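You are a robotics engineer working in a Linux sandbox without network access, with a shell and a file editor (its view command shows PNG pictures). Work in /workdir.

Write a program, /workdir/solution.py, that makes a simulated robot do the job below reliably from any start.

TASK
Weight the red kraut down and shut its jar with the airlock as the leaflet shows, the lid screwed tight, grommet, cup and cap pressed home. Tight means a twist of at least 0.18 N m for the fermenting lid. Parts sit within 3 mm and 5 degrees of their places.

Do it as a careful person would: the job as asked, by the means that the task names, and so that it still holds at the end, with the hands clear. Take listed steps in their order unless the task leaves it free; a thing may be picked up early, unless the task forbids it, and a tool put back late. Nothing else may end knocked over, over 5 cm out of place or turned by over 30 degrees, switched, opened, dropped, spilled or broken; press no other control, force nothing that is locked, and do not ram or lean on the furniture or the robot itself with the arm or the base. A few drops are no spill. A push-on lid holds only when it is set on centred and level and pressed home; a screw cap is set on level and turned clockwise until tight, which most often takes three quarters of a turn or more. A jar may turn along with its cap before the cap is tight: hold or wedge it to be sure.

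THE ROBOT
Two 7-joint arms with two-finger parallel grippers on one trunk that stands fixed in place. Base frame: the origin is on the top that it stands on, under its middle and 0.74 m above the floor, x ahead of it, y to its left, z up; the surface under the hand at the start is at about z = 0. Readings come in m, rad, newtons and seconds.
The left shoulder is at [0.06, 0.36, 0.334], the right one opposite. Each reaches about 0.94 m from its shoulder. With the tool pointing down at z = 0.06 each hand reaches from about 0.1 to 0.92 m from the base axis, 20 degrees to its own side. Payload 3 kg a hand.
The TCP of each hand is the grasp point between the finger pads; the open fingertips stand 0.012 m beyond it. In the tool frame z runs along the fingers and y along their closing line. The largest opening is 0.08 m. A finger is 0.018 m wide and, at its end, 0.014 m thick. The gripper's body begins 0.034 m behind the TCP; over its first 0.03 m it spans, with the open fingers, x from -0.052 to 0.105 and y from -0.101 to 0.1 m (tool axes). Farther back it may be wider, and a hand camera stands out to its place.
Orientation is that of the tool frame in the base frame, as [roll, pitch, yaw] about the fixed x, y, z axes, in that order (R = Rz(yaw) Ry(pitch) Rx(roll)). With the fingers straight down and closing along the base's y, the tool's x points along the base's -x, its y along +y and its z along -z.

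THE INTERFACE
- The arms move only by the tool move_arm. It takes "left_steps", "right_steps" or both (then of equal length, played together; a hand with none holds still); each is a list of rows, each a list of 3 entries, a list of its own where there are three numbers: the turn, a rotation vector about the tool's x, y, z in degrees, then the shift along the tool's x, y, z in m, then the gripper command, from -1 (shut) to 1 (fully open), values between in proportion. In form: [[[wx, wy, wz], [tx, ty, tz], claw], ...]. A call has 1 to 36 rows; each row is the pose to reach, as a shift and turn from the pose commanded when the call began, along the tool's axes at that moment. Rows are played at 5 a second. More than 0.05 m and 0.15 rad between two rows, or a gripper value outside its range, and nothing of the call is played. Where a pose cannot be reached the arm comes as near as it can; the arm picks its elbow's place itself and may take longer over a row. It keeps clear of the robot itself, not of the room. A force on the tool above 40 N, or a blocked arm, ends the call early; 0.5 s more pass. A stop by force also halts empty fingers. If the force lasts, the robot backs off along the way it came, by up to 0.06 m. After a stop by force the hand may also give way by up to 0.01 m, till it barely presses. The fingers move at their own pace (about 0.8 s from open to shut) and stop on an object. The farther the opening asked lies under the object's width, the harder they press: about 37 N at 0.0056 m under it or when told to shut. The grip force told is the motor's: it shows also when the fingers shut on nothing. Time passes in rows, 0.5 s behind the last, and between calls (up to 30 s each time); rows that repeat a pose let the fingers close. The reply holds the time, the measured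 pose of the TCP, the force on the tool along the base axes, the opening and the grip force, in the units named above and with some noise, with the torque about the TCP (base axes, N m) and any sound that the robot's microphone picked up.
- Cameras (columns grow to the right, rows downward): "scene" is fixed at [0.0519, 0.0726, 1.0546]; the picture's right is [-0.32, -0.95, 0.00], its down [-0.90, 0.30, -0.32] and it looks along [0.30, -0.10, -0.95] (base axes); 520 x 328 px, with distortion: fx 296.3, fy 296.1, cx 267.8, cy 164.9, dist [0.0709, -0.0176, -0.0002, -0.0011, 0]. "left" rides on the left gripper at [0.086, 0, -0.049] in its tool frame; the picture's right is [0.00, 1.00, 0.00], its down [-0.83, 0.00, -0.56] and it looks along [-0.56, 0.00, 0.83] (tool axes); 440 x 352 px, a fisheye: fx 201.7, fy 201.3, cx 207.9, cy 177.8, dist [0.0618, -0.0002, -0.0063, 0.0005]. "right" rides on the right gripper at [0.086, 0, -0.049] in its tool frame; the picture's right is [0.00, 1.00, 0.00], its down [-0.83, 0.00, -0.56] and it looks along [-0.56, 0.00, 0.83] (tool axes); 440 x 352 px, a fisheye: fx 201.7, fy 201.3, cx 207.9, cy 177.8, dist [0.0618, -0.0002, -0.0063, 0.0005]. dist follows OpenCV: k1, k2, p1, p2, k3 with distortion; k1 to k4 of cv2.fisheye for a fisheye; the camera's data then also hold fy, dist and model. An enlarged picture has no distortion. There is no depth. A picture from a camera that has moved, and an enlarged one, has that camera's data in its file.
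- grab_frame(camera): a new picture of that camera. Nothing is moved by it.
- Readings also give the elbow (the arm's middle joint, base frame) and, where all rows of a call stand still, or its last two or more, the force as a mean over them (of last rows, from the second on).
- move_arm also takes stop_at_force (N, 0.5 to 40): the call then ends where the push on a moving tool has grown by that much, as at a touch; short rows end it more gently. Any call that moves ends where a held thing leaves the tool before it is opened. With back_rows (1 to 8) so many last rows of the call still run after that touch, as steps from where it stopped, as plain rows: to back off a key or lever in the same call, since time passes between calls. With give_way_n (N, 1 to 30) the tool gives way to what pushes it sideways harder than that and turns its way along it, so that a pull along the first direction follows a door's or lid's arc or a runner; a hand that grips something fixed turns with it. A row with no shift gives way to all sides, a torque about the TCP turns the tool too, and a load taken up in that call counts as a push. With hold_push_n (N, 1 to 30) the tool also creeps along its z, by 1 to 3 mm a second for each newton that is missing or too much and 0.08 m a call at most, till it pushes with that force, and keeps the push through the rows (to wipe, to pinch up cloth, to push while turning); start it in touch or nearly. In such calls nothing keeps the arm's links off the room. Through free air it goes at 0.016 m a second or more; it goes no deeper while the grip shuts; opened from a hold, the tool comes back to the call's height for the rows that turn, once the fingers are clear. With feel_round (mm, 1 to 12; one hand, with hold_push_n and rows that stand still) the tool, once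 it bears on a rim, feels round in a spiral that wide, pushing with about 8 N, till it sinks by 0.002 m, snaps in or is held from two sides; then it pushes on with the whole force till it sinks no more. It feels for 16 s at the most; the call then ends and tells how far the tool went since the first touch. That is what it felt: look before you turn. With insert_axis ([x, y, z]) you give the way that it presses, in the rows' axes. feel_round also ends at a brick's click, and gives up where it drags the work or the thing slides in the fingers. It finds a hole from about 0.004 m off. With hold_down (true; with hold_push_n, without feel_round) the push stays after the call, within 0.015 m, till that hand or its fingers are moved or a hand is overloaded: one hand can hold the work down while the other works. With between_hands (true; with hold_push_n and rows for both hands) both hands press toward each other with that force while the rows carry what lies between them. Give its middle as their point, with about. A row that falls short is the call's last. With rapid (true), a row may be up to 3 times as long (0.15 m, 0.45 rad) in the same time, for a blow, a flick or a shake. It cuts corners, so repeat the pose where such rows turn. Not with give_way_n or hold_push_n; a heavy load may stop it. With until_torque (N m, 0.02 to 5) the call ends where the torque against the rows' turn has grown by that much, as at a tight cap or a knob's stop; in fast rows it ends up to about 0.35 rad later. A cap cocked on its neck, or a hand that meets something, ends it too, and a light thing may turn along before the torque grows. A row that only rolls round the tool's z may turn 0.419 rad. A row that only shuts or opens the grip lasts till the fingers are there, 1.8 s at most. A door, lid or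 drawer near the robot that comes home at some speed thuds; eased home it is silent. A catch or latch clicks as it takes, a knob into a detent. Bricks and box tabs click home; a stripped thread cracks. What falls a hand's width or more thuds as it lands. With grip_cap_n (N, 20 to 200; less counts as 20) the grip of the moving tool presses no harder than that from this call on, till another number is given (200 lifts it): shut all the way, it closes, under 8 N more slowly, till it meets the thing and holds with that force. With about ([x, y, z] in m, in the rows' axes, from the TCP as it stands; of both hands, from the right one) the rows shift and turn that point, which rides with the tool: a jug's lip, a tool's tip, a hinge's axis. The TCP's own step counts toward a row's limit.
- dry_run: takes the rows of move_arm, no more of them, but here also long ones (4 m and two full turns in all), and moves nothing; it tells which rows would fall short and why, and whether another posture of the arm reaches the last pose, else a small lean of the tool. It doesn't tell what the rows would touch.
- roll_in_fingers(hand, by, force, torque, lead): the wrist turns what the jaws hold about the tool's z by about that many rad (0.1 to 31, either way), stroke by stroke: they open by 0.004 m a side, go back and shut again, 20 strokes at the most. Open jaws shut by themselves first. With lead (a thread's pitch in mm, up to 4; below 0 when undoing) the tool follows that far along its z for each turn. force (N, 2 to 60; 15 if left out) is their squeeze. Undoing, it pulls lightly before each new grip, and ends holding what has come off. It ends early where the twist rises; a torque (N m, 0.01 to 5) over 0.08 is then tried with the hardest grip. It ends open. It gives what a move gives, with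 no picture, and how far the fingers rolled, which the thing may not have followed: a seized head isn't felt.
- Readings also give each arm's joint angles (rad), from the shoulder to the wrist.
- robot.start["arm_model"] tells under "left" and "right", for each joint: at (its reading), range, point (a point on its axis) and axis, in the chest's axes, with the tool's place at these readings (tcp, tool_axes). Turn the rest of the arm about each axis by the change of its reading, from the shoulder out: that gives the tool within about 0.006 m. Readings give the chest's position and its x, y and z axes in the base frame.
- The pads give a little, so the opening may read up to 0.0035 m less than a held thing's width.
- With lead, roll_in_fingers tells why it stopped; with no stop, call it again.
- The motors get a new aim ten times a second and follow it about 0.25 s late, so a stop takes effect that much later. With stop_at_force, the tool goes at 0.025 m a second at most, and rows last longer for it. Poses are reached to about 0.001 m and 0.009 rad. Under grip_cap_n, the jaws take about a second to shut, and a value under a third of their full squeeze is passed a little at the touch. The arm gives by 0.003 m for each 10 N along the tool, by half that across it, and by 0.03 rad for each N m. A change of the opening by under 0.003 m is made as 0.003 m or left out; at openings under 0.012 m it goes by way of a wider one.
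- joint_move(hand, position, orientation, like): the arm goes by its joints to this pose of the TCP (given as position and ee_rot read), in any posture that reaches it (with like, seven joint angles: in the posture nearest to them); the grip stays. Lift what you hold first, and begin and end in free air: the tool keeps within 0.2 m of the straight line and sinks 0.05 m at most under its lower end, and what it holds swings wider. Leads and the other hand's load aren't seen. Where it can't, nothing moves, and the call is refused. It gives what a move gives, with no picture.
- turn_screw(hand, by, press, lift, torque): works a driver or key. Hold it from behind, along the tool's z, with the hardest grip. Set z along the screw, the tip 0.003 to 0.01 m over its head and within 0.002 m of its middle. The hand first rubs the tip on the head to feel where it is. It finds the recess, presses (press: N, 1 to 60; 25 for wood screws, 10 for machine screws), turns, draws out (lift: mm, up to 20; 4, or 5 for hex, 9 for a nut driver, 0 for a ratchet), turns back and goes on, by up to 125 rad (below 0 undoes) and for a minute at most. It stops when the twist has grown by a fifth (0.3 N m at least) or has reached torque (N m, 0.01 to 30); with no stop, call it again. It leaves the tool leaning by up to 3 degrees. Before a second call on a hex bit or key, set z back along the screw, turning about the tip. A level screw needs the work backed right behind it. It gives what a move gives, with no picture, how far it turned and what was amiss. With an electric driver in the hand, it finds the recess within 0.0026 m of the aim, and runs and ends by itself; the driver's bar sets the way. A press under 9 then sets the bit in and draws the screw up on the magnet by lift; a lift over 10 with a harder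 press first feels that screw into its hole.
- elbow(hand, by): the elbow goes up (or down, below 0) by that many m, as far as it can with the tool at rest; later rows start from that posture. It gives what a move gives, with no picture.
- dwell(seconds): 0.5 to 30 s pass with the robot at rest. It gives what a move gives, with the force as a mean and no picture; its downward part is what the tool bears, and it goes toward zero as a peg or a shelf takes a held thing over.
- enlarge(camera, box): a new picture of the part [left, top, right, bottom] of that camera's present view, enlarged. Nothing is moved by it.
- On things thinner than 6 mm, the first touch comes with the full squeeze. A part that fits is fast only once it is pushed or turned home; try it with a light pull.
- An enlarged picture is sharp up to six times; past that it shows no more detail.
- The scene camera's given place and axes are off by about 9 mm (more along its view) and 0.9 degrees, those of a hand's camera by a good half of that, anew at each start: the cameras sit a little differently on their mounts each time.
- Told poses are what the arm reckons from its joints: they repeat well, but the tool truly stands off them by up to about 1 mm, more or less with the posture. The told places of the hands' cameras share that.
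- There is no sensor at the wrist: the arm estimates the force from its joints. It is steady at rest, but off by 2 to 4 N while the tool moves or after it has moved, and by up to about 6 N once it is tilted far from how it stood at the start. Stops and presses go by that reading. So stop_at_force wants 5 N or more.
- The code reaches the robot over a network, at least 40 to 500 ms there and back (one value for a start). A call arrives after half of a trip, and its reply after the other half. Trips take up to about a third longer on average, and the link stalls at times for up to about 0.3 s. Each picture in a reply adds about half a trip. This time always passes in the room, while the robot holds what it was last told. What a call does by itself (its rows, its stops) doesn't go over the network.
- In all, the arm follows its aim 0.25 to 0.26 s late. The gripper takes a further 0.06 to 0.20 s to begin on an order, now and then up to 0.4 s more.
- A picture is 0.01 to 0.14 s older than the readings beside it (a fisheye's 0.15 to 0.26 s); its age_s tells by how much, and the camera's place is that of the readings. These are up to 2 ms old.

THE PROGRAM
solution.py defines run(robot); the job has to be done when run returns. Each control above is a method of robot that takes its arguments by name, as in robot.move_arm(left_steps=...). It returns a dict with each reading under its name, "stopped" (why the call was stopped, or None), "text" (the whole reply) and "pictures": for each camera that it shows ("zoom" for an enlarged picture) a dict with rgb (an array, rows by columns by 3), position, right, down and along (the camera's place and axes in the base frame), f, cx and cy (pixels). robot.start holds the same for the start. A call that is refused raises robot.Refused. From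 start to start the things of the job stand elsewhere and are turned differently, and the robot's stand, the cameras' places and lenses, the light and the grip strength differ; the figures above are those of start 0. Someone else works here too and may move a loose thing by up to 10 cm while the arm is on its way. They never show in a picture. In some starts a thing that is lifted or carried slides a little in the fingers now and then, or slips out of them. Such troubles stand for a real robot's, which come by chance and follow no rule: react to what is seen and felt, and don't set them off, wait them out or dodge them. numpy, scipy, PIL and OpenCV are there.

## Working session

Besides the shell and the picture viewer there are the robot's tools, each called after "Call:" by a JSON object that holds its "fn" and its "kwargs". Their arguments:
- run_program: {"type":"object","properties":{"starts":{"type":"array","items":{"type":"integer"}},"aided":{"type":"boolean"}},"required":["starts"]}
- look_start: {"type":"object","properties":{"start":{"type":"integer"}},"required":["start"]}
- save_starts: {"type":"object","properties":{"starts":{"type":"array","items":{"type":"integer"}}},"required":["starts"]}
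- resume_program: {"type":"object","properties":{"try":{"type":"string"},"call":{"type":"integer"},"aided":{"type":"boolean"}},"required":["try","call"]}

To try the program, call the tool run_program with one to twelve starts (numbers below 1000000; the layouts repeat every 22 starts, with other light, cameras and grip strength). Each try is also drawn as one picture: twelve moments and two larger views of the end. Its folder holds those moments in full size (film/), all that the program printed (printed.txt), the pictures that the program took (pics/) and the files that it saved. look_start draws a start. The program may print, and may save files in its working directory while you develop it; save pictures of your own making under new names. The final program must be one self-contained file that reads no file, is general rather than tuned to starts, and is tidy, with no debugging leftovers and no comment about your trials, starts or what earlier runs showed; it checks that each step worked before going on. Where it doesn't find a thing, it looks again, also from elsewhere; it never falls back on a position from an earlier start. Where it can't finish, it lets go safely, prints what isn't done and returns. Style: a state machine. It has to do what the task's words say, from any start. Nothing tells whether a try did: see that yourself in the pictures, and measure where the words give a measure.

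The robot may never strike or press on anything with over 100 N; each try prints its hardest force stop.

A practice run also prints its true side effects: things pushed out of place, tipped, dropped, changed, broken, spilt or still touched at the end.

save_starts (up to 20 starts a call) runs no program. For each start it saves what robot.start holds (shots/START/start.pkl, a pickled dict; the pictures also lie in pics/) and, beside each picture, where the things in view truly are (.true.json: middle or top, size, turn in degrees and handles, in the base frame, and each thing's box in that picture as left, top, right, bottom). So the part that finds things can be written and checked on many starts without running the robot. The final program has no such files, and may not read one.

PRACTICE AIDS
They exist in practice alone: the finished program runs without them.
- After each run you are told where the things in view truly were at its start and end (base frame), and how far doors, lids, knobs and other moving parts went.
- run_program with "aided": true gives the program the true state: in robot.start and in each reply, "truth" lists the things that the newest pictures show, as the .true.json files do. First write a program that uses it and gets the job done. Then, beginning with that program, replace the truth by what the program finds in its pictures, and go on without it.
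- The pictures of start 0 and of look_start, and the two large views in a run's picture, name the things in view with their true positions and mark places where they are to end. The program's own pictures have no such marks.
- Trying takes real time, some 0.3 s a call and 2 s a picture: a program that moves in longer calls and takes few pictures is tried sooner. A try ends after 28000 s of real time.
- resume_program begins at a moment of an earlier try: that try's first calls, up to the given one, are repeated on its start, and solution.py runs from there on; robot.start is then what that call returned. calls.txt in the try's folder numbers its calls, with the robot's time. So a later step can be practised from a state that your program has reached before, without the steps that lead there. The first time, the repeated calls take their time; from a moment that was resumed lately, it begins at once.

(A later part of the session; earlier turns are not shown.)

Call:
{"fn": "run_program", "kwargs": {"starts": [49,50,56,58,44,51], "aided": true}}

```text
start 49: the program ran to its end; ended at 1866 s after 1037 calls; force stops 0; side effects: none; picture: runs/043_start49/film.png
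truly, at the start (base frame, m): kraut jar middle [0.219, 0.024, 0.061], turned 87.0 degrees; packing disc middle [0.169, 0.258, 0.025], turned -117.0 degrees; pickling weight middle [0.293, 0.338, 0.024], turned -106.0 degrees; jar seal middle [0.314, 0.201, 0.015], turned -80.0 degrees; airlock bell middle [0.425, -0.098, 0.01], turned -8.0 degrees; fermenting lid middle [0.265, -0.196, 0.03], turned 38.0 degrees; rubber grommet middle [0.478, -0.251, 0.01], turned -113.0 degrees; airlock cup middle [0.282, -0.328, 0.028], turned 12.0 degrees; airlock cap middle [0.434, -0.324, 0.023], turned 76.0 degrees; kraut jar leaflet middle [0.58, 0.009, 0.133], turned -93.0 degrees; kraut jar parts board middle [0.315, -0.23, 0.015], turned -90.0 degrees; kraut jar parts board middle [0.286, 0.274, 0.005], turned -88.0 degrees
truly, at the end (base frame, m): kraut jar middle [0.22, 0.022, 0.061], turned 87.0 degrees; packing disc middle [0.22, 0.023, 0.103], turned 51.0 degrees; pickling weight middle [0.221, 0.023, 0.106], turned -165.0 degrees; airlock bell middle [0.425, -0.098, 0.01], turned -8.0 degrees; fermenting lid middle [0.22, 0.022, 0.128], turned -135.0 degrees; rubber grommet middle [0.478, -0.251, 0.01], turned -113.0 degrees; airlock cup middle [0.284, -0.325, 0.027], turned 53.0 degrees; airlock cap middle [0.434, -0.324, 0.023], turned 76.0 degrees; blue t-shirt middle [0.285, -0.566, 0.028], its own corners (two of the hem, then the upper outer ends) [[0.222, -0.548, 0.002], [0.251, -0.635, 0.002], [0.281, -0.662, 0.001], [0.241, -0.484, 0.001]], the middle of its top edge [0.385, -0.587, 0.002], 20% lying open; kraut jar parts board middle [0.286, 0.274, 0.005], turned -88.0 degrees; kraut jar parts board middle [0.315, -0.23, 0.015], turned -90.0 degrees
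packing disc: it is no longer where it was
grommet: it is not found
grommet: it is not found
grommet: it is not found
grommet: it is not found
grommet: it is not found
grommet: it is not found
grommet: it is not found
grommet: it is not found
grommet: it is not found
grommet: it is not found
grommet: it is not found
grommet: it is not found
grommet: it is not found
grommet: it is not found
grommet: it is not found
grommet: it is not found
grommet: it is not found
grommet: it is not found
grommet: it is not found
grommet: it is not found
Not done: grommet, cup, bell, cap
calls 1037 cpu 439

start 50: the program ran to its end; ended at 708 s after 397 calls; force stops 1, the hardest at 464 N; side effects: kraut jar broken; picture: runs/043_start50/film.png
truly, at the start (base frame, m): kraut jar middle [0.202, -0.067, 0.061], turned 83.0 degrees; packing disc middle [0.328, 0.098, 0.025], turned 67.0 degrees; pickling weight middle [0.199, 0.193, 0.024], turned -76.0 degrees; jar seal middle [0.399, 0.247, 0.015], turned 179.0 degrees; airlock bell middle [0.3, -0.462, 0.009], turned -179.0 degrees; fermenting lid middle [0.24, -0.3, 0.03], turned -90.0 degrees; rubber grommet middle [0.432, -0.252, 0.02], turned 28.0 degrees; airlock cup middle [0.356, -0.31, 0.028], turned -154.0 degrees; airlock cap middle [0.337, -0.258, 0.023], turned 1.0 degrees; kraut jar leaflet middle [0.587, -0.077, 0.133], turned -88.0 degrees; blue t-shirt middle [0.285, -0.666, 0.028], its own corners (two of the hem, then the upper outer ends) [[0.222, -0.648, 0.002], [0.251, -0.735, 0.002], [0.281, -0.762, 0.001], [0.241, -0.584, 0.001]], the middle of its top edge [0.385, -0.687, 0.002], 20% lying open; kraut jar parts board middle [0.315, -0.33, 0.015], turned -90.0 degrees; kraut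 jar parts board middle [0.294, 0.174, 0.005], turned -95.0 degrees
truly, at the end (base frame, m): 
seal: it is not where it was set
seal: the jar is not found
seal: the jar is not found
seal: the jar is not found
seal: no camera can be aimed at the seal
seal: no camera can be aimed at the seal
seal: no camera can be aimed at the seal
seal: no camera can be aimed at the seal
seal: no camera can be aimed at the seal
seal: no camera can be aimed at the seal
seal: no camera can be aimed at the seal
seal: no camera can be aimed at the seal
seal: the jar is not found
seal: no hand can get there
seal: no hand can get there
seal: it is no longer where it was
seal: no hand can get there
seal: no hand can get there
seal: no hand can get there
Not done: seal, lid, grommet, cup, bell, cap
calls 397 cpu 138

start 56: the program ran to its end; ended at 1080 s after 626 calls; force stops 1, the hardest at 40 N; side effects: none; picture: runs/043_start56/film.png
truly, at the start (base frame, m): kraut jar middle [0.275, 0.05, 0.061], turned -90.0 degrees; packing disc middle [0.216, 0.181, 0.025], turned -116.0 degrees; pickling weight middle [0.344, 0.352, 0.024], turned -159.0 degrees; jar seal middle [0.395, 0.24, 0.015], turned -90.0 degrees; airlock bell middle [0.417, -0.217, 0.029], turned -114.0 degrees; fermenting lid middle [0.24, -0.15, 0.03], turned -90.0 degrees; rubber grommet middle [0.353, -0.243, 0.02], turned -30.0 degrees; airlock cup middle [0.363, -0.188, 0.028], turned -79.0 degrees; airlock cap middle [0.379, -0.075, 0.023], turned 91.0 degrees; kraut jar leaflet middle [0.584, 0.06, 0.133], turned -89.0 degrees
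truly, at the end (base frame, m): kraut jar middle [0.276, 0.048, 0.061], turned -106.0 degrees; packing disc middle [0.277, 0.049, 0.103], turned -151.0 degrees; pickling weight middle [0.276, 0.049, 0.106], turned -104.0 degrees; airlock bell middle [0.276, 0.048, 0.191], turned -109.0 degrees; fermenting lid middle [0.276, 0.048, 0.128], turned 65.0 degrees; rubber grommet middle [0.276, 0.048, 0.149], turned -41.0 degrees; airlock cup middle [0.276, 0.048, 0.174], turned -41.0 degrees; airlock cap middle [0.276, 0.048, 0.204], turned 121.0 degrees; blue t-shirt middle [0.285, -0.516, 0.028], its own corners (two of the hem, then the upper outer ends) [[0.222, -0.498, 0.002], [0.251, -0.585, 0.002], [0.281, -0.612, 0.001], [0.241, -0.434, 0.001]], the middle of its top edge [0.385, -0.537, 0.002], 20% lying open; kraut jar parts board middle [0.315, 0.28, 0.005], turned -90.0 degrees
Done: the kraut is weighted down and the jar is shut with its airlock.
calls 626 cpu 81

start 58: the program ran to its end; ended at 1175 s after 780 calls; force stops 0; side effects: none; picture: runs/043_start58/film.png
truly, at the start (base frame, m): kraut jar middle [0.257, -0.108, 0.061], turned -90.0 degrees; packing disc middle [0.362, 0.226, 0.025], turned -27.0 degrees; pickling weight middle [0.214, 0.227, 0.024], turned -71.0 degrees; jar seal middle [0.352, 0.036, 0.015], turned 2.0 degrees; airlock bell middle [0.416, -0.237, 0.029], turned 93.0 degrees; fermenting lid middle [0.288, -0.241, 0.03], turned 89.0 degrees; rubber grommet middle [0.285, -0.408, 0.02], turned -123.0 degrees; airlock cup middle [0.569, -0.413, 0.017], turned -177.0 degrees; airlock cap middle [0.361, -0.346, 0.023], turned -146.0 degrees; kraut jar leaflet middle [0.582, -0.16, 0.133],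 turned -88.0 degrees; kraut jar parts board middle [0.315, -0.33, 0.015], turned -90.0 degrees; blue t-shirt middle [0.285, -0.666, 0.028], its own corners (two of the hem, then the upper outer ends) [[0.222, -0.648, 0.002], [0.251, -0.735, 0.002], [0.281, -0.762, 0.001], [0.241, -0.584, 0.001]], the middle of its top edge [0.385, -0.687, 0.002], 20% lying open
truly, at the end (base frame, m): kraut jar middle [0.256, -0.107, 0.061], turned -88.0 degrees; packing disc middle [0.256, -0.108, 0.103], turned -98.0 degrees; airlock bell middle [0.256, -0.107, 0.191], turned 64.0 degrees; fermenting lid middle [0.256, -0.107, 0.129], turned -100.0 degrees; rubber grommet middle [0.256, -0.107, 0.149], turned 99.0 degrees; airlock cup middle [0.256, -0.107, 0.174], turned -139.0 degrees; airlock cap middle [0.256, -0.107, 0.204], turned -178.0 degrees; kraut jar parts board middle [0.315, -0.33, 0.015], turned -90.0 degrees; blue t-shirt middle [0.285, -0.666, 0.028], its own corners (two of the hem, then the upper outer ends) [[0.222, -0.648, 0.002], [0.251, -0.735, 0.002], [0.281, -0.762, 0.001], [0.241, -0.584, 0.001]], the middle of its top edge [0.385, -0.687, 0.002], 20% lying open
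grommet: it does not go down to its seat
grommet: it does not go down to its seat
cup: it slipped out of the fingers
cap: it slipped out of the fingers
Done: the kraut is weighted down and the jar is shut with its airlock.
calls 780 cpu 128

start 44: the program ran to its end; ended at 971 s after 691 calls; force stops 1, the hardest at 288 N; side effects: none; picture: runs/043_start44/film.png
truly, at the start (base frame, m): kraut jar middle [0.203, -0.033, 0.061], turned 104.0 degrees; packing disc middle [0.189, 0.237, 0.025], turned -22.0 degrees; pickling weight middle [0.391, 0.299, 0.024], turned 140.0 degrees; jar seal middle [0.381, 0.149, 0.015], turned 173.0 degrees; airlock bell middle [0.321, -0.121, 0.029], turned 38.0 degrees; fermenting lid middle [0.274, -0.221, 0.03], turned 113.0 degrees; rubber grommet middle [0.257, -0.387, 0.01], turned 78.0 degrees; airlock cup middle [0.391, -0.134, 0.028], turned -114.0 degrees; airlock cap middle [0.405, -0.231, 0.023], turned 75.0 degrees; kraut jar leaflet middle [0.57, 0.0, 0.133], turned -90.0 degrees; blue t-shirt middle [0.285, -0.566, 0.028], its own corners (two of the hem, then the upper outer ends) [[0.222, -0.548, 0.002], [0.251, -0.635, 0.002], [0.281, -0.662, 0.001], [0.241, -0.484, 0.001]], the middle of its top edge [0.385, -0.587, 0.002], 20% lying open
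truly, at the end (base frame, m): kraut jar middle [0.203, -0.033, 0.061], turned 100.0 degrees; packing disc middle [0.205, -0.035, 0.103], turned -5.0 degrees; pickling weight middle [0.206, -0.034, 0.106], turned -134.0 degrees; airlock bell middle [0.203, -0.034, 0.191], turned 16.0 degrees; fermenting lid middle [0.203, -0.033, 0.128], turned -19.0 degrees; rubber grommet middle [0.203, -0.033, 0.149], turned 136.0 degrees; airlock cup middle [0.203, -0.033, 0.174], turned 35.0 degrees; airlock cap middle [0.203, -0.033, 0.204], turned -147.0 degrees; blue t-shirt middle [0.285, -0.566, 0.028], its own corners (two of the hem, then the upper outer ends) [[0.222, -0.548, 0.002], [0.251, -0.635, 0.002], [0.281, -0.662, 0.001], [0.241, -0.484, 0.001]], the middle of its top edge [0.385, -0.587, 0.002], 20% lying open; kraut jar parts board middle [0.315, -0.23, 0.015], turned -90.0 degrees; kraut jar parts board middle [0.315, 0.23, 0.005], turned -90.0 degrees
grommet: it slipped out of the fingers
cap: it slipped out of the fingers
Done: the kraut is weighted down and the jar is shut with its airlock.
calls 691 cpu 90

start 51: the program ran to its end; ended at 860 s after 639 calls; force stops 0; side effects: none; picture: runs/043_start51/film.png
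truly, at the start (base frame, m): kraut jar middle [0.312, 0.011, 0.061], turned 165.0 degrees; packing disc middle [0.191, 0.287, 0.025], turned 105.0 degrees; pickling weight middle [0.155, 0.182, 0.022], turned -93.0 degrees; jar seal middle [0.339, 0.224, 0.015], turned 116.0 degrees; airlock bell middle [0.447, -0.154, 0.029], turned 75.0 degrees; fermenting lid middle [0.24, -0.2, 0.03], turned -90.0 degrees; rubber grommet middle [0.344, -0.322, 0.02], turned -167.0 degrees; airlock cup middle [0.359, -0.21, 0.028], turned -47.0 degrees; airlock cap middle [0.457, -0.264, 0.023], turned -52.0 degrees; kraut jar leaflet middle [0.57, 0.0, 0.133], turned -90.0 degrees; kraut jar parts board middle [0.315, -0.23, 0.015], turned -90.0 degrees; blue t-shirt middle [0.285, -0.566, 0.028], its own corners (two of the hem, then the upper outer ends) [[0.222, -0.548, 0.002], [0.251, -0.635, 0.002], [0.281, -0.662, 0.001], [0.241, -0.484, 0.001]], the middle of its top edge [0.385, -0.587, 0.002], 20% lying open
truly, at the end (base frame, m): kraut jar middle [0.313, 0.01, 0.061], turned 166.0 degrees; packing disc middle [0.312, 0.01, 0.103], turned -172.0 degrees; pickling weight middle [0.312, 0.01, 0.106], turned -5.0 degrees; airlock bell middle [0.312, 0.01, 0.191], turned 90.0 degrees; fermenting lid middle [0.313, 0.01, 0.128], turned -172.0 degrees; rubber grommet middle [0.313, 0.01, 0.149], turned -90.0 degrees; airlock cup middle [0.313, 0.01, 0.174], turned -64.0 degrees; airlock cap middle [0.313, 0.01, 0.204], turned -22.0 degrees; blue t-shirt middle [0.285, -0.566, 0.028], its own corners (two of the hem, then the upper outer ends) [[0.222, -0.548, 0.002], [0.251, -0.635, 0.002], [0.281, -0.662, 0.001], [0.241, -0.484, 0.001]], the middle of its top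 edge [0.385, -0.587, 0.002], 20% lying open; kraut jar parts board middle [0.315, 0.23, 0.005], turned -90.0 degrees; kraut jar parts board middle [0.315, -0.23, 0.015], turned -90.0 degrees
weight: the fingers did not close on it
Done: the kraut is weighted down and the jar is shut with its airlock.
calls 639 cpu 81
```

```bash
cd /workdir && cat src/p3_arm.py && grep -n -i "stop" runs/043_start50/calls.txt | grep -v stop_at_force | head; tail -5 runs/043_start50/calls.txt | cut -c1-300
```

```text
# ---------------------------------------------------------------- arms and free space

FINGERTIP = 0.012                     # how far the fingertips stand beyond the TCP
JOINT_WEIGHT = np.array([1.0, 1.0, 0.8, 0.8, 0.5, 0.5, 0.3])
EASY_RANGE = [-2.2, -9, -1.9, -9, -2.4, 0.08, -9], [2.2, 9, 1.9, 9, 2.4, 9, 9]     # keeps the arm from twisting up
GRIPPER_BALLS = MM * np.array(        # millimetres: centre in the tool's axes and radius
    [[0, y, -66, 42] for y in (-70, -25, 25, 70)] + [[-38, 0, -58, 27], [50, 0, -65, 30], [84, 0, -60, 33]]
    + [[0, 0, -120, 52], [0, 55, -122, 38], [0, -55, -122, 38], [0, 0, -165, 52], [0, 0, -207, 55], [0, 0, -243, 50]])


def gripper_boxes(opening):
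    """Fingertips, finger links, body, plug and camera as (low, high) corners in the tool's axes."""
    half = opening / 2 / MM
    boxes = [[[-9, half, -8], [9, half + 14.5, 12]], [[-9, -half - 14.5, -8], [9, -half, 12]],
             [[-10.5, half, -34], [10.5, half + 25.5, -8]], [[-10.5, -half - 25.5, -34], [10.5, -half, -8]],
             [[-30, -102, -130], [30, 102, -34]], [[-53, -18, -78], [-30, 18, -38]],
             [[30, -28, -90], [107, 28, -34]]]
    return MM * np.array(boxes)


def gripper_edges(opening):
    """Points along the edges of the gripper's boxes."""
    out = []
    for low, high in gripper_boxes(opening):
        points = grid(*(np.linspace(a, b, 3 + int((b - a) / 0.025)) for a, b in zip(low, high)))
        out.append(points[(np.isclose(points, low) | np.isclose(points, high)).sum(1) > 1])
    return np.vstack(out)


def gripper_gap(tool, opening, points):
    """Distance from the gripper to the nearest of the points, its body counted a little larger."""
    boxes = gripper_boxes(opening)
    near = carry(inverse(tool), points)
    near = near[(abs(near - [0.027, 0, -0.06]) < [0.105, 0.125, 0.095]).all(1)]
    beyond = np.maximum(boxes[:, :1] - near, near - boxes[:, 1:])
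    gaps = norm(np.maximum(beyond, 0)) + np.minimum(beyond.max(-1), 0)
    return (gaps - 0.002 * (np.arange(len(boxes)) > 3)[:, None]).min(initial=0.02)


def angle_about(axis, start, end):
    return np.arctan2(dot(np.cross(start, end), axis), dot(start, end) - dot(start, axis) * dot(end, axis))


def two_turns(first, second, start, end, branch):
    """Angles about two square axes such that turn(first) turn(second) takes start to end; else NaN."""
    a, b = dot(end, first), dot(start, second)
    rest = dot(start, start) - a * a - b * b
    height = branch * np.sqrt(np.where(rest > -1e-6, abs(rest), np.nan))
    middle = a[:, None] * first + b[:, None] * second + height[:, None] * np.cross(first, second)
    return angle_about(first, middle, end), angle_about(second, start, middle)


class Arm:
    """Kinematics of one arm, and balls that cover its links."""

    def __init__(self, side, start):
        model = start["arm_model"][side]
        chest = pose(np.array(start["chest axes"]).T, start["chest position"])
        self.at = np.array(model["at"])
        self.low, self.high = np.clip(np.array(model["range"]).T, *EASY_RANGE)
        self.point = carry(chest, np.array(model["point"]))
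        self.axis = unit(np.array(model["axis"]) @ chest[:3, :3].T)
        self.tool = chest @ pose(np.array(model["tool_axes"]).T, model["tcp"])
        shoulder, _, upper, elbow, wrist = self.point[:5]
        fore = wrist + self.axis[4] * ((elbow - wrist) @ self.axis[4])
        self.sense = round(self.axis[6] @ self.tool[:3, 2])     # -1 for the arm that is the other's mirror image
        hinge = self.sense * self.axis
        balls = [(0, shoulder - UP * drop, radius) for drop, radius in ((0.27, 0.1), (0.19, 0.075), (0.11, 0.065))]
        balls += [(1, shoulder + hinge[1] * offset, 0.068) for offset in (-0.06, 0.06)]
        balls += [(2, shoulder + (upper - shoulder) * part, 0.063) for part in (0.33, 0.57, 0.8)]
        balls += [(4, elbow + hinge[3] * offset, 0.062) for offset in (-0.05, 0.05)]
        balls += [(5, fore + (wrist - fore) * part + hinge[5] * offset, radius) for part, offset, radius in
                  ((0.2, 0, 0.063), (0.42, 0.01, 0.06), (0.6, 0.07, 0.045), (0.8, 0.085, 0.045),
                   (1, 0.075, 0.058), (1, 0, 0.058))]
        self.link, self.centre, self.radius = (np.array(column) for column in zip(*balls))

    def joint(self, i, angle):
        rotation = turn(self.axis[i], angle)
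        return pose(rotation, self.point[i] - rotation @ self.point[i])

    def links(self, q):
        """For postures (n, 7): how the base and each link stand off their places in the model."""
        frames = [np.tile(np.eye(4), (len(q), 1, 1))]
        for i in range(7):
            frames.append(frames[-1] @ self.joint(i, q[:, i] - self.at[i]))
        return np.stack(frames, 1)

    def tools(self, q):
        return self.links(q)[:, 7] @ self.tool

    def balls(self, q, extra):
        """Centres (n, m, 3) and radii of the links' balls, then the gripper's and the extra ones."""
        frames = self.links(q)
        arm = carry(frames[:, self.link], self.centre[:, None])[:, :, 0]
        hand = np.vstack([GRIPPER_BALLS, extra])
        return (np.concatenate([arm, carry(frames[:, 7] @ self.tool, hand[:, :3])], 1),
                np.concatenate([self.radius, hand[:, 3]]))

    def postures(self, tools, count=48):
        """Closed-form postures for tool poses, for a sweep of the last joint: (pose index, q)."""
        index, last = grid(np.arange(len(tools)), np.linspace(self.low[6] + 0.1, self.high[6] - 0.1, count)).T
        index, last = index.astype(int), last - self.at[6]
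        sixth = tools[index] @ inverse(self.tool) @ self.joint(6, -last)
        shoulder, elbow, wrist = self.point[0], self.point[3], self.point[4]
        seen = carry(inverse(sixth), shoulder[None])[:, 0] - wrist
        upper, fore = shoulder - elbow, wrist - elbow
        cosine = (upper @ upper + fore @ fore - dot(seen, seen)) / (2 * norm(upper) * norm(fore))
        inner = np.arccos(np.where(abs(cosine) < 1, cosine, np.nan))
        bend = angle_about(self.axis[3], fore, upper) - inner
        goal = carry(self.joint(3, -bend), shoulder[None])[:, 0] - wrist
        found = []
        for wrist_branch, shoulder_branch in itertools.product((1, -1), repeat=2):
            roll, pitch = two_turns(self.axis[4], self.axis[5], seen, goal, wrist_branch)
            lower = turn(self.axis[3], bend) @ turn(self.axis[4], roll) @ turn(self.axis[5], pitch)
            third = sixth[:, :3, :3] @ np.swapaxes(lower, 1, 2)
            pan, lift = two_turns(self.axis[0], self.axis[1], np.tile(self.axis[2], (len(last), 1)),
                                  third @ self.axis[2], shoulder_branch)
            rest = np.swapaxes(turn(self.axis[0], pan) @ turn(self.axis[1], lift), 1, 2) @ third
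            twist = angle_about(self.axis[2], self.axis[1], rest @ self.axis[1])
            found.append(np.stack([pan, lift, twist, bend, roll, pitch, last], 1) + self.at)
        q = (np.vstack(found) - self.low) % (2 * np.pi) + self.low
        good = self.margin(q) > 0.11
        return np.tile(index, 4)[good], q[good]

    def nearest(self, tool, like):
        """The posture for a tool pose that is nearest to another, or None if all are far from it."""
        q = self.postures(tool[None], 240)[1]
        apart = norm((q - like) * JOINT_WEIGHT)
        return q[apart.argmin()] if len(q) and apart.min() < 0.8 else None

    def margin(self, q):
        return np.minimum(q - self.low, self.high - q).min(-1)

    def strain(self, q):
        """How awkward postures are: near a joint's limit, or far from elbow-up and untwisted."""
        room = np.minimum(q - self.low, self.high - q)
        return ((np.maximum(0.45 - room, 0) / 0.25) ** 2).sum(-1) + (q[:, [0, 2, 4]] ** 2) @ [0.25, 0.35, 0.15]


class Space:
    """Where one arm, with its load, may go: clear of the things, the room and both arms."""

    def __init__(self, arm, load, points, other_balls):
        self.arm, self.load = arm, load
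        self.things = cKDTree(points)
        self.other = other_balls

    def gaps(self, q, gripper=True):
        """For each posture, the balls' clearances from the things, from the room and from their own arm.

        Without gripper, that may come near the table and the things."""
        centres, radii = self.arm.balls(q, self.load)
        links = len(self.arm.radius)
        moving = centres[:, 5:]
        x, y, z = np.moveaxis(moving, -1, 0)
        things = np.minimum(z - BOARD, self.things.query(moving, distance_upper_bound=0.16)[0])
        if not gripper:
            things[:, links - 5:links + 2] = things[:, links - 5 + len(GRIPPER_BALLS):] = 1
        room = [REACH_X - x, x - BEHIND_X, REACH_Y[1] - y, y - REACH_Y[0], np.interp(x, *CEILING) - z,
                np.hypot(np.maximum(x - 0.06 + 0.2 * np.maximum(z - 0.12, 0), 0), np.maximum(abs(y) - 0.05, 0)),
                (norm(moving[:, :, None] - self.other[0]) - self.other[1]).min(-1) - 0.01]
        own = norm(centres[:, links - 2:, None] - centres[:, None, :7]) - radii[links - 2:, None] - radii[:7]
        return np.hstack([things - radii[5:], np.min(room, 0) - radii[5:], own.min(2) - 0.018])

    def gap(self, q, gripper=True):
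        return self.gaps(q, gripper).min(1)

    def clear_between(self, a, b, margin):
        return (self.gaps(a + (b - a) * spaced(0, 1, 0.05 / max(abs(b - a).max(), 0.05))[:, None]) >= margin).all()

    def route(self, start, goal, rng):
        """Postures from start to goal whose straight joint moves are clear; None if none is found."""
        ends = np.array([start, goal])
        least = self.gaps(ends).min(0) - 0.003
        margin = np.minimum(least, np.clip(least.min(), 0.004, 0.02))
        if self.clear_between(start, goal, margin):
            return ends
        raised = shift(UP * np.array([[0.05], [0.1], [0.17]]))[:, None] @ self.arm.tools(ends)
        near = start + (goal - start) * rng.random((900, 1))
        near += rng.normal(size=near.shape) * rng.uniform(0.1, 0.8, (len(near), 1))
        nodes = np.vstack([self.arm.postures(raised.reshape(-1, 4, 4), 24)[1], near[self.arm.margin(near) > 0.1]])
        nodes = nodes[self.arm.tools(nodes)[:, 2, 2] < max(self.arm.tools(ends)[:, 2, 2].max() + 0.15, -0.7)]
        nodes = np.vstack([ends, nodes[self.gap(nodes) > 0.025][:350]])
        cost = norm((nodes[:, None] - nodes) * JOINT_WEIGHT) + 0.25 + 0.1 * self.arm.strain(nodes)
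        checked = set()
        for _ in range(400):
            length, before = dijkstra(cost, indices=0, return_predecessors=True)
            if length[1] > 99:
                break
            path = [1]
            while path[-1]:
                path.append(before[path[-1]])
            for a, b in zip(path, path[1:]):
                if (a, b) not in checked and not self.clear_between(nodes[a], nodes[b], margin):
                    cost[a, b] = cost[b, a] = 999
                    break
                checked.add((a, b))
            else:
                return nodes[path[::-1]]
        return None


392 699.4 s move_arm
393 701.4 s move_arm
394 704.1 s joint_move
395 705.9 s joint_move
396 708.1 s joint_move
```

```bash
cd /workdir && cat src/p4_hand.py
```

```text
# ---------------------------------------------------------------- the hands

OPEN = 0.08                           # the largest opening
GIVE = 0.0003                         # how far the arm gives along the tool for each newton
SPLAY = 0.0001                        # and how far the tool then strives away from the shoulder


class Hand:
    """Moves one arm and takes its camera's pictures. Both hands share the readings and the list of sounds."""

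    def __init__(self, robot, side, readings, sounds):
        self.robot, self.side, self.readings, self.sounds = robot, side, readings, sounds
        self.arm = Arm(side, robot.start)
        self.outward = 1 if side == "left" else -1
        self.aim, self.asked_opening = self.tool, OPEN       # the pose and the opening last commanded
        self.load = None              # what the hand holds, as a body in the tool's axes
        self.parking = self.posture   # the posture in which it waits while the other hand works
        picture = robot.start["pictures"].get(side) or self.call("grab_frame", camera=side)["pictures"][side]
        self.lens = Lens(picture)
        self.mount = inverse(self.tool) @ told_camera(picture)
        self.gain = 1.0
        self.calibrated = False

    def call(self, control, **arguments):
        try:
            reply = getattr(self.robot, control)(**arguments)
        except self.robot.Refused as refusal:
            raise NoWay(f"{control} was refused: {refusal}") from None
        self.readings.update(reply)
        self.sounds += [sound for sound in str(reply.get("heard")).split(", ") if sound in ("snap", "pop")]
        if self.load and "left the tool" in (reply.get("stopped") or ""):
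            self.aim = self.tool
            raise Setback("it slipped out of the fingers")
        return reply

    def reading(self, name):
        return np.array(self.readings[f"{self.side}_{name}"], float)

    @property
    def tool(self):
        return pose(Rotation.from_euler("xyz", self.reading("ee_rot")).as_matrix(), self.reading("position"))

    @property
    def posture(self):
        return self.reading("joint angles")

    @property
    def opening(self):
        return float(self.reading("width"))

    @property
    def roll_room(self):
        """How far (rad) the wrist can still roll clockwise, and how far back."""
        return (self.arm.high[6] - self.posture[6], self.posture[6] - self.arm.low[6])[::self.arm.sense]

    def extra_balls(self):
        """Balls that cover the fingers and the load."""
        balls = [[0, side * (self.opening / 2 + out), z, radius]
                 for side in (1, -1) for out, z, radius in ((0.007, 0.002, 0.014), (0.014, -0.02, 0.018))]
        if self.load:
            points = self.load.points()
            cells = np.unique(np.floor((points - points.min(0)) / 0.03), axis=0, return_inverse=True)[1].ravel()
            for cell in range(cells.max() + 1):
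                centre = points[cells == cell].mean(0)
                balls.append([*centre, norm(points[cells == cell] - centre).max()])
        return np.array(balls)

    def rows(self, spin, offset, count, hold=0):
        """Rows that make a turn (degrees) and a shift in even steps, and then stand still."""
        claw = float(np.clip(2 * self.asked_opening / OPEN - 1, -1, 1))
        return [[(spin * part).tolist(), (offset * part).tolist(), claw]
                for part in np.minimum(np.arange(1, count + hold + 1) / count, 1)]

    def rows_to(self, goal, step, hold=0):
        """Rows along the straight line from the commanded pose to the goal."""
        change = inverse(self.aim) @ goal
        spin, offset = Rotation.from_matrix(change[:3, :3]).as_rotvec(degrees=True), change[:3, 3]
        count = max(min(norm(offset) / step, 36 - hold), norm(offset) / 0.048, norm(spin) / 7, 1)
        return self.rows(spin, offset, int(np.ceil(count)), hold)

    def play(self, rows, goal, **options):
        """Plays rows that end at the goal, and notes where that leaves the commanded pose."""
        reply = self.call("move_arm", **{f"{self.side}_steps": rows}, **options)
        way, miss = unit(goal[:3, 3] - self.aim[:3, 3]), self.tool[:3, 3] - goal[:3, 3]
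        if "on the row's line" in reply["text"] and "until_torque" not in options:
            self.aim = shift(way * (miss @ way)) @ goal
        elif reply["stopped"] or "hold_push_n" in options or "out of reach" in reply["text"]:
            self.aim = self.tool
        else:
            self.aim = goal
        return reply

    def line(self, goal, step=0.025, hold=0, **options):
        return self.play(self.rows_to(goal, step, hold), goal, **options)

    def roll(self, degrees, step, pitch=0.0, hold=0, **options):
        """Turns the tool about its own z, following a thread of the given pitch."""
        spin, offset = UP * degrees, UP * pitch * degrees / 360
        rows = self.rows(spin, offset, int(abs(degrees) // step) + 1, hold)
        return self.play(rows, self.aim @ pose(turn(UP, np.radians(degrees)), offset), **options)

    def glide(self, goal, step=0.025, within=None):
        """A straight move through free air; if need be it is made good until the tool is within so much."""
        aim = goal
        for _ in range(3):
            reply = self.line(aim, step, **({"stop_at_force": 10} if step < 0.01 else {}))
            if reply["stopped"]:
                raise Setback(f"the {self.side} hand was stopped: {reply['stopped']}")
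            if within:
                self.rest()
            miss = goal[:3, 3] - self.tool[:3, 3]
            if norm(miss) > 0.004:
                raise NoWay(f"the {self.side} hand falls short")
            if not within or norm(miss[:2]) < within:
                return
            aim = shift(0.7 * miss) @ aim

    def rise(self, height):
        self.line(shift(UP * height) @ self.aim, 0.015)

    def bear(self, force):
        """Leans on what the hand touches with about that force, by the arm's own give."""
        for share in (0.8, 0.6):
            self.rest()
            excess = np.clip(self.reading("force")[2] - force, -20, 20)
            if abs(excess) > 3:
                self.rise(share * excess * GIVE)

    def push(self, force, before, spot):
        """Changes a downward push, and draws the hand in or out so that it stays over a spot as the arm gives."""
        inward = unit((self.arm.point[0] - spot) * [1, 1, 0])
        drift = (self.tool[:3, 3] - spot) * [1, 1, 0]
        self.line(shift(inward * SPLAY * (force - before) - drift) @ self.aim, hold=6, hold_push_n=force)

    def can_reach(self, goal):
        reply = self.call("dry_run", **{f"{self.side}_steps": self.rows_to(goal, 0.025)})
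        return not reply.get(f"{self.side} hand would fall short")

    def set_opening(self, opening, **options):
        self.asked_opening = min(opening, OPEN)
        self.line(self.aim, hold=2, **options)

    def hop(self, start, goal):
        """A straight move of the joints, in pieces over which the tool stays near its chord."""
        tools = self.arm.tools(np.linspace(start, goal, 9))
        path = tools[:, :3, 3]
        if (norm(path - np.linspace(path[0], path[-1], 9)).max() > 0.08 or abs(goal - start).max() > 1.8
                or path[:, 2].min() < path[[0, -1], 2].min() - 0.02):
            self.hop(start, (start + goal) / 2)
            self.hop((start + goal) / 2, goal)
            return
        reply = self.call("joint_move", hand=self.side, position=path[-1].tolist(), like=goal.tolist(),
                          orientation=Rotation.from_matrix(tools[-1, :3, :3]).as_euler("xyz").tolist())
        self.aim = self.tool if reply["stopped"] else tools[-1]
        if reply["stopped"]:
            raise Setback(f"the {self.side} arm was stopped: {reply['stopped']}")

    def rest(self, seconds=0.5):
        self.call("dwell", seconds=seconds)

    def picture(self, points=None):
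        """The camera's whole picture, or an enlargement of the part that shows the points."""
        if points is None:
            return self.call("grab_frame", camera=self.side)["pictures"][self.side]
        pixels = self.lens.pixels(carry(inverse(self.tool @ self.mount), points))
        middle = (pixels.min(0) + pixels.max(0)) / 2
        half = np.clip(np.ptp(pixels, axis=0).max() / 2 + 8, 37, 150)
        middle = np.clip(middle, half, self.lens.size - half)
        box = [int(edge) for edge in (*(middle - half), *(middle + half))]
        return self.call("enlarge", camera=self.side, box=box)["pictures"]["zoom"]

    def view(self, body=None, squeezed=1.0):
        """A view of everything, or a close one of a body.

        For a load that is squeezed to a share of its width, space is stretched to make it round again."""
        points = body and body.middle + 1.3 * body.shape.reach * np.vstack([np.eye(3), -np.eye(3)])
        carried = [self.held()] if self.load and not (body and body.shape is self.load.shape) else []
        scales = np.array([1, squeezed, 1])
        mount = pose(scales[:, None] * self.mount[:3, :3], self.mount[:3, 3] / scales)
        return View(self.picture(points), self.tool, mount, self.opening / squeezed, self.gain, carried)

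    def held(self):
        """Where the load is in the room."""
        return self.load.moved(self.tool)

    def calibrate_camera(self):
        """Finds how the camera really sits on the tool, and its colour cast. Needs the table in view."""
        shots = []
        for opening in (0.012, 0.04, OPEN):
            self.set_opening(opening)
            self.rest()
            shots.append((self.picture(carry(self.tool, finger_edges(max(opening, 0.04))[0])), self.opening))
        mount, share = calibrate(shots, self.mount)
        if share > 0.5:
            self.mount, self.calibrated = mount, True
        self.gain = self.gain * self.view().balance()


class Rig:
    """Both hands, and what is known of the things round them."""

    def __init__(self, robot):
        self.readings = dict(robot.start)
        self.sounds = []              # since the last push fit was done: snaps of going home, pops of coming loose
        self.hands = [Hand(robot, side, self.readings, self.sounds) for side in SIDES]
        self.bodies = {}              # shape: where it was last seen, unless it is held
        self.fixtures = grid(spaced(0.45, 0.7, 0.025), spaced(-0.5, 0.45, 0.025), spaced(0.03, 0.28, 0.05))
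        self.busy = self.hands[0]     # the hand that works; the other one is parked
        self.setbacks = 0             # in the present step; the more, the more the choice of postures varies
        self.rng = np.random.default_rng(0)

    @property
    def snapped(self):
        return self.sounds.count("snap") > self.sounds.count("pop")

    def other(self, hand):
        return self.hands[hand is self.hands[0]]

    def points(self, *but):
        return np.vstack([self.fixtures] + [body.points() for shape, body in self.bodies.items() if shape not in but])

    def space(self, hand):
        """Where a hand may go while the other one is parked."""
        other = self.other(hand)
        centres, radii = other.arm.balls(other.parking[None], other.extra_balls())
        return Space(hand.arm, hand.extra_balls(), self.points(), (centres[0], radii))

    def travel(self, hand, posture):
        """Takes the arm to a posture, round everything that is known."""
        for _ in range(3):
            if abs(hand.posture - posture).max() < 0.02:
                return
            path = self.space(hand).route(hand.posture, posture, self.rng)
            if path is None:
                continue
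            for stop in path[1:]:
                hand.hop(hand.posture, stop)
                if abs(hand.posture - stop).max() > 0.3:
                    break
            if norm(hand.tool[:3, 3] - hand.arm.tools(posture[None])[0, :3, 3]) < 0.01:
                return
        raise NoWay(f"no free way for the {hand.side} arm")

    def ranked(self, hand, tools, costs=0.0, space=None, gripper=True, each=3):
        """Clear postures for the tool poses, the best first: (cost, pose index, posture)."""
        index, q = hand.arm.postures(tools, 120)
        cost = (costs + self.setbacks * self.rng.random(len(tools)))[index]
        cost = cost + hand.arm.strain(q) + 0.25 * norm((q - hand.posture) * JOINT_WEIGHT)
        order = np.argsort(cost)
        space, taken = space or self.space(hand), np.zeros(len(tools), int)
        for chunk in np.array_split(order, len(order) // 300 + 1):
            chunk = chunk[taken[index[chunk]] < each]
            for i in chunk[space.gap(q[chunk], gripper) > 0.008] if len(chunk) else ():
                taken[index[i]] += 1
                if taken[index[i]] <= each:
                    yield cost[i], index[i], q[i]

    def go(self, hand, tools, costs=0.0):
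        """Takes the hand to the best of the tool poses that it can get to; tells which."""
        trouble = NoWay(f"the {hand.side} hand cannot get there")
        for _, index, posture in itertools.islice(self.ranked(hand, tools, costs, each=1), 5):
            try:
                self.travel(hand, posture)
                return index
            except NoWay as no_way:
                trouble = no_way
        raise trouble

    def approaches(self, hand, tools, starts, costs):
        """Ways to reach tool poses along straight lines from their starts, or from above these.

        Yields (cost, pose index, posture to begin in), the best first."""
        space = self.space(hand)
        for cost, index, posture in itertools.islice(self.ranked(hand, tools, costs, space, False, 2), 150):
            for rise in (0, 0.04, 0.08, 0.12):
                posture = hand.arm.nearest(shift(UP * rise) @ starts[index], posture)
                if posture is None or space.gap(posture[None], False) < 0.005:
                    break
                if space.gap(posture[None]) > 0.005:
                    yield cost, index, posture
                    break

    def approach(self, hands, tools, starts, costs=0.0):
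        """Takes the hand that suits best to the start for one of the tool poses; tells which pose."""
        ways = [(*way, hand) for hand in hands
                for way in itertools.islice(self.approaches(hand, tools, starts, costs), 4)]
        trouble = NoWay("no hand can get there")
        for _, index, posture, hand in sorted(ways, key=lambda way: way[0]):
            try:
                self.take_turn(hand)
                self.travel(hand, posture)
                if hand.can_reach(tools[index]):
                    if norm(hand.aim - starts[index]).max() > 0.002:
                        hand.glide(starts[index])
                    return index
            except NoWay as no_way:
                trouble = no_way
        raise trouble

    def take_turn(self, hand):
        """Makes a hand the one that works, and gets the other out of its way."""
        if hand is not self.busy:
            self.park(self.busy)
            self.busy = hand

    def park(self, hand):
        places = grid([0.3, 0.36], hand.outward * np.array([0.45, 0.5]), [0.38])
        if norm(places - hand.tool[:3, 3]).min() > 0.03:
            self.go(hand, pose(pointing_down(spaced(-60, 60, 30), 15)[:, None], places).reshape(-1, 4, 4))
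        hand.parking = hand.posture
```

```bash
cd /workdir && cat src/devlog.py; cat lg; cat sq; cat show.py
```

```text
import pickle, time, traceback, sys, types, glob
RESUME = []
np.set_printoptions(precision=1, suppress=True, linewidth=200)
LOG = open('log.txt', 'w'); STORE = []; TRUTH = {}; HOPS = []; FITS = []; PLANS = []; T0 = time.process_time()
def log(*a):
    print(*a, file=LOG, flush=True)
NAMES = {'kraut jar': JAR, 'packing disc': DISC, 'pickling weight': WEIGHT, 'jar seal': SEAL, 'fermenting lid': LID,
         'rubber grommet': GROMMET, 'airlock cup': CUP, 'airlock bell': BELL, 'airlock cap': CAP}
NAME = {v: k for k, v in NAMES.items()}
_call = Hand.call
NCALL = [0]
def call(self, control, **k):
    NCALL[0] += 1
    short = ' '.join((f'{len(v)}r {np.round(v[-1][0], 1)} {np.array(v[-1][1]) * 1e3} c{(v[-1][2] + 1) * 40:.0f}' if a.endswith('_steps') else f'{a}={np.round(v, 3).tolist()}') for a, v in k.items() if a not in ('like', 'orientation', 'hand', 'camera'))
    q0 = self.posture
    try:
        r = _call(self, control, **k)
        if 'like' in k: HOPS.append((self.side, q0, np.array(k['like']), self.posture))
    except Setback as e:
        if 'like' in k: HOPS.append((self.side, q0, np.array(k['like']), None))
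        log(f'  #{NCALL[0]} {self.side} {control} {short} REFUSED {e} {q0.round(2).tolist()} {np.round(k.get("like", 0), 2).tolist()}'); raise
    for th in r.get('truth', []): TRUTH[th['name']] = th
    extra = [l for l in r['text'].split('\n') if not l.startswith(('stops so far', 'left_', 'right_', 'clock', 'chest', 'left joints allow', 'right joints allow'))]
    if control in ('move_arm', 'joint_move', 'roll_in_fingers'):
        dq = f" dq {abs(self.posture - k['like']).max():.2f} q{self.posture}" if 'like' in k else ''
        log(f"  #{NCALL[0]} t{r['clock']:.0f} {self.side[0]} {control[:4]} {short} -> {self.reading('position') * 1e3} F{self.reading('force')} Tz{self.reading('torque')[2]:.2f} w{self.opening * 1e3:.1f} g{self.reading('gripper_force'):.0f}{dq} {' | '.join(extra)[:600]}")
    elif control == 'dry_run' and r.get(f'{self.side} hand would fall short'):
        log(f"  #{NCALL[0]} dry {short} {r['text'][:400]}")
    elif control == 'dwell' and any(extra): log(f"  #{NCALL[0]} dwell {' | '.join(extra)[:300]}")
    return r
Hand.call = call
_View = View.__init__
def view_init(self, picture, *a):
    _View(self, picture, *a); self.args = (picture, *a)
View.__init__ = view_init
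_view = Hand.view
STATE = ['']
def view(self, *a):
    v = _view(self, *a); picture = dict(v.args[0]); picture['rgb'] = cv2.imencode('.png', picture['rgb'])[1]
    STORE.append((STATE[0], self.side, (picture, *v.args[1:5], [plain(b) for b in v.carried]), NCALL[0], dict(TRUTH))); v.number = len(STORE) - 1
    return v
Hand.view = view
def plain(b): return b and ((b.shape.name, b.foot, b.axis) if isinstance(b, Body) else ('leaflet', b.frame))
def report(kind, start, body, views, others, more=''):
    FITS.append((kind, STATE[0], [v.number for v in views], plain(start), plain(body), [plain(o) for o in others]))
    b = body or start; th = TRUTH.get(NAME.get(b.shape)); f, t = evidence(b, views, others)
    log(f"   F{len(FITS) - 1} {kind} {b.shape.name} v{[v.number for v in views]} {'' if body else 'FAILED '}foot {b.foot * 1e3} tilt {b.tilt:.1f} moved {(b.foot - start.foot) * 1e3} {degrees_between(b.axis, start.axis):.1f}deg q{f / t:.2f} o{overlap(b, views, others):.2f}",
        f"err {(b.middle - th['centre']) * 1e3} tilt {th.get('tilt', 0)}" if th and 'centre' in th else '', more)
_measure, _identify = measure, identify
def measure(body, views, prior, others=(), *a, **k):
    r = _measure(body, views, prior, others, *a, **k); report('measure', body, r, views, others); return r
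def identify(shape, views, place, others=(), *a, **k):
    r = _identify(shape, views, place, others, *a, **k); report('identify', Body.around(shape, place, UP), r[0], views, others, f'margin {r[1] * 1e3:.0f}'); return r
import gzip, io
SHAPES = {s.name: s for s in (JAR, STAND, *PARTS)}
def blank(name):
    return globals()[name].__new__(globals()[name])
def save(job, name):
    class P(pickle.Pickler):
        def reducer_override(self, o):
            if type(o).__name__ in ('Job', 'Rig', 'Hand', 'Arm', 'Lookout', 'Body', 'Lens', 'Leaflet', 'Ground', 'View'): return blank, (type(o).__name__,), o.__dict__
            return NotImplemented
        def persistent_id(self, o):
            if o is job.rig.hands[0].robot: return 'robot'
            if o is blank: return 'blank'
            if isinstance(o, Shape): return 'shape:' + o.name
            if isinstance(o, Step): return 'step:' + o.shape.name
            if job.lookout.ground and o is job.lookout.ground.cells: return 'cells'
    job.rig.readings.pop('pictures', None)
    with gzip.open(f'state_{NCALL[0]}.gz', 'wb', 3) as f: P(f).dump((job, name, NCALL[0], TRUTH))
def restore(robot, path):
    class U(pickle.Unpickler):
        def persistent_load(self, i):
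            if i == 'robot': return robot
            if i == 'blank': return blank
            if i == 'cells': return grid(np.arange(230), np.arange(500)) * Ground.CELL + Ground.CORNER
            return SHAPES[i[6:]] if i.startswith('shape:') else next(s for s in STEPS if s.shape.name == i[5:])
    job, name, NCALL[0], truth = U(gzip.open(path)).load(); TRUTH.update(truth); job.__dict__.setdefault('checks', 0); job.rig.__dict__.setdefault('setbacks', 0)
    for h in job.rig.hands: h.sounds = job.rig.__dict__.setdefault('sounds', [])
    return job, name
def wrap(name):
    old = getattr(Job, name)
    def new(self, *a):
        STATE[0] = f"{name} {self.step.shape.name if self.steps else ''}"
        log(f"== {STATE[0]} cpu{time.process_time() - T0:.0f} {a[0] if a else ''}")
        if name in ('find', 'pick', 'set_on', 'press', 'screw', 'check'): save(self, name)
        if name == 'find': log('   truth', ' '.join(f"{NAMES[n].name}:{np.array(t['centre']) * 1e3}t{t.get('tilt')}y{t.get('yaw')}" for n, t in TRUTH.items() if NAMES.get(n) in self.lookout.stack))
        if name == 'pick': PLANS.append(dict(step=self.step.shape.name, bodies=[plain(b) for b in self.bodies.values()], stack=[s.name for s in self.lookout.stack]))
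        return old(self, *a)
    setattr(Job, name, new)
for name in ('prepare', 'find', 'pick', 'examine', 'set_on', 'set_aside', 'fasten', 'press', 'screw', 'check', 'recover', 'note', 'give_up', 'finish'):
    if hasattr(Job, name): wrap(name)
_let_go, _sits, _felt = Job.let_go, Job.sits, Job.felt_above_seat
def where(self): return f"above seat {self.above_seat() * 1e3:.1f} off jar {(self.part.foot - self.bodies[JAR].foot)[:2] * 1e3} tilt {self.part.tilt:.1f}"
def let_go(self):
    log(f"   LETGO {where(self)} lean {degrees_between(self.hand.tool[:3, 2], -UP):.0f}"); _let_go(self)
def sits(self, *a):
    r = _sits(self, *a)
    if self.lookout.on_jar(self.part): log(f"   SITS {self.step.shape.name} {r} {where(self)}")
    return r
def felt(self, h):
    r = _felt(self, h); log(f"   FELT {r * 1e3:.1f}"); return r
Job.let_go, Job.sits, Job.felt_above_seat = let_go, sits, felt
def run(robot):
    try:
        if robot.start['clock'] > 1:
            path = next(p for p in RESUME if abs(restore(robot, p)[0].rig.readings['clock'] - robot.start['clock']) < 3)
            job, name = restore(robot, path)
            probe(job) if 'probe' in globals() else job.run(getattr(job, name))
        else:
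            job = Job(robot); job.run(job.prepare)
    except Exception:
        log(traceback.format_exc()); print(traceback.format_exc()[-600:])
    log(f'cpu{time.process_time() - T0:.0f}'); print(f'calls {NCALL[0]} cpu {time.process_time() - T0:.0f}')
    pickle.dump(dict(store=STORE, hops=HOPS, truth=TRUTH, fits=FITS, plans=PLANS), open('log.pkl', 'wb'))
#!/bin/bash
# lg run from-pattern [n lines] [width]: compact log
f=runs/$1/log.txt
awk -v p="$2" 'f||$0~p{f=1;print}' $f | head -${3:-60} | sed -e 's/stopped in row \([0-9]*\) ([a-z]* hand): the force on the tool changed by as much as was asked.*/TOUCH r\1/' -e 's/ dq [0-9.]* q\[.*\]//' -e 's/position=\[[^]]*\] //' -e 's/\[-*0\. *-*0\. *-*0\. *\] //' -e 's/  */ /g' | cut -c1-${4:-200}
#!/bin/bash
# sq: squeeze a log on stdin
sed -e 's/stopped in row \([0-9]*\) ([a-z]* hand): the force on the tool changed by as much as was asked.*/TOUCH r\1/' -e 's/stopped in row \([0-9]*\) ([a-z]* hand): the torque grew.*/TORQUE r\1/' -e 's/(the readings are.*//' -e 's/; the commanded pose is now.*//' -e 's/ dq [0-9.]* q\[[^]]*\]//' -e 's/position=\[[^]]*\] //' -e 's/\[ *-*0\. *-*0\. *-*0\. *\] //g' -e 's/until_torque=0.27 //' -e 's/  */ /g' | grep -v "^ truth" | cut -c1-${1:-170}
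"""show.py run [cols scale] items...: items vN (view N raw) or FN (fit N drawn on its views) -> v/m.png"""
import sys,pickle,numpy as np,cv2
sys.path.insert(0,'/workdir')
from core import *
SH={s.name:s for s in (JAR,STAND,*PARTS)}
def load(run): return pickle.load(open(f'/workdir/runs/{run}/log.pkl','rb'))
def view(L,i):
    st,side,(pic,*rest),n,truth=L['store'][i]; pic=dict(pic); pic['rgb']=cv2.imdecode(pic['rgb'],1)
    if len(rest)>4: rest[4]=[body(b) for b in rest[4]]
    v=View(pic,*rest); v.raw=pic['rgb']; v.label=f'v{i} {st} #{n}'; v.truth=truth; return v
def body(p):
    if p[0]=='leaflet':
        l=Leaflet(0,0,0); l.frame=p[1]; return l
    return Body(SH[p[0]],p[1],p[2])
def draw(v,bodies=(),others=(),size=500):
    k=size/max(v.raw.shape[:2]); im=cv2.resize(v.raw,None,fx=k,fy=k,interpolation=cv2.INTER_CUBIC)
    for b,c in zip(bodies,[(0,255,0),(255,0,255),(0,255,255)]*3):
        for p in seen_edges(b,v,others)[1]: cv2.circle(im,tuple(np.rint((p+.5)*k*4-2).astype(int)),3,c,-1,cv2.LINE_AA,2)
    cv2.putText(im,v.label,(3,14),0,.45,(255,255,0),1,cv2.LINE_AA)
    out=np.zeros((size,size,3),np.uint8); out[:im.shape[0],:im.shape[1]]=im; return out
def sheet(ims,cols=3,path='/workdir/v/m.png'):
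    ims=list(ims)
    while len(ims)%cols: ims.append(0*ims[0])
    cv2.imwrite(path,np.vstack([np.hstack(ims[i:i+cols]) for i in range(0,len(ims),cols)])[...,::-1])
if __name__=='__main__':
    a=sys.argv[1:]; cols,size=3,500; ims=[]
    while a:
        x=a.pop(0)
        if x[0]=='c': cols=int(x[1:])
        elif x[0]=='s': size=int(x[1:])
        elif x[0]=='v': ims.append(draw(view(L,int(x[1:])),size=size))
        elif x[0]=='F':
            kind,st,vs,start,res,others=L['fits'][int(x[1:])]
            for i in vs: ims.append(draw(view(L,i),[body(res or start)],[body(o) for o in others],size))
        else: L=load(x)
    sheet(ims,cols)
```

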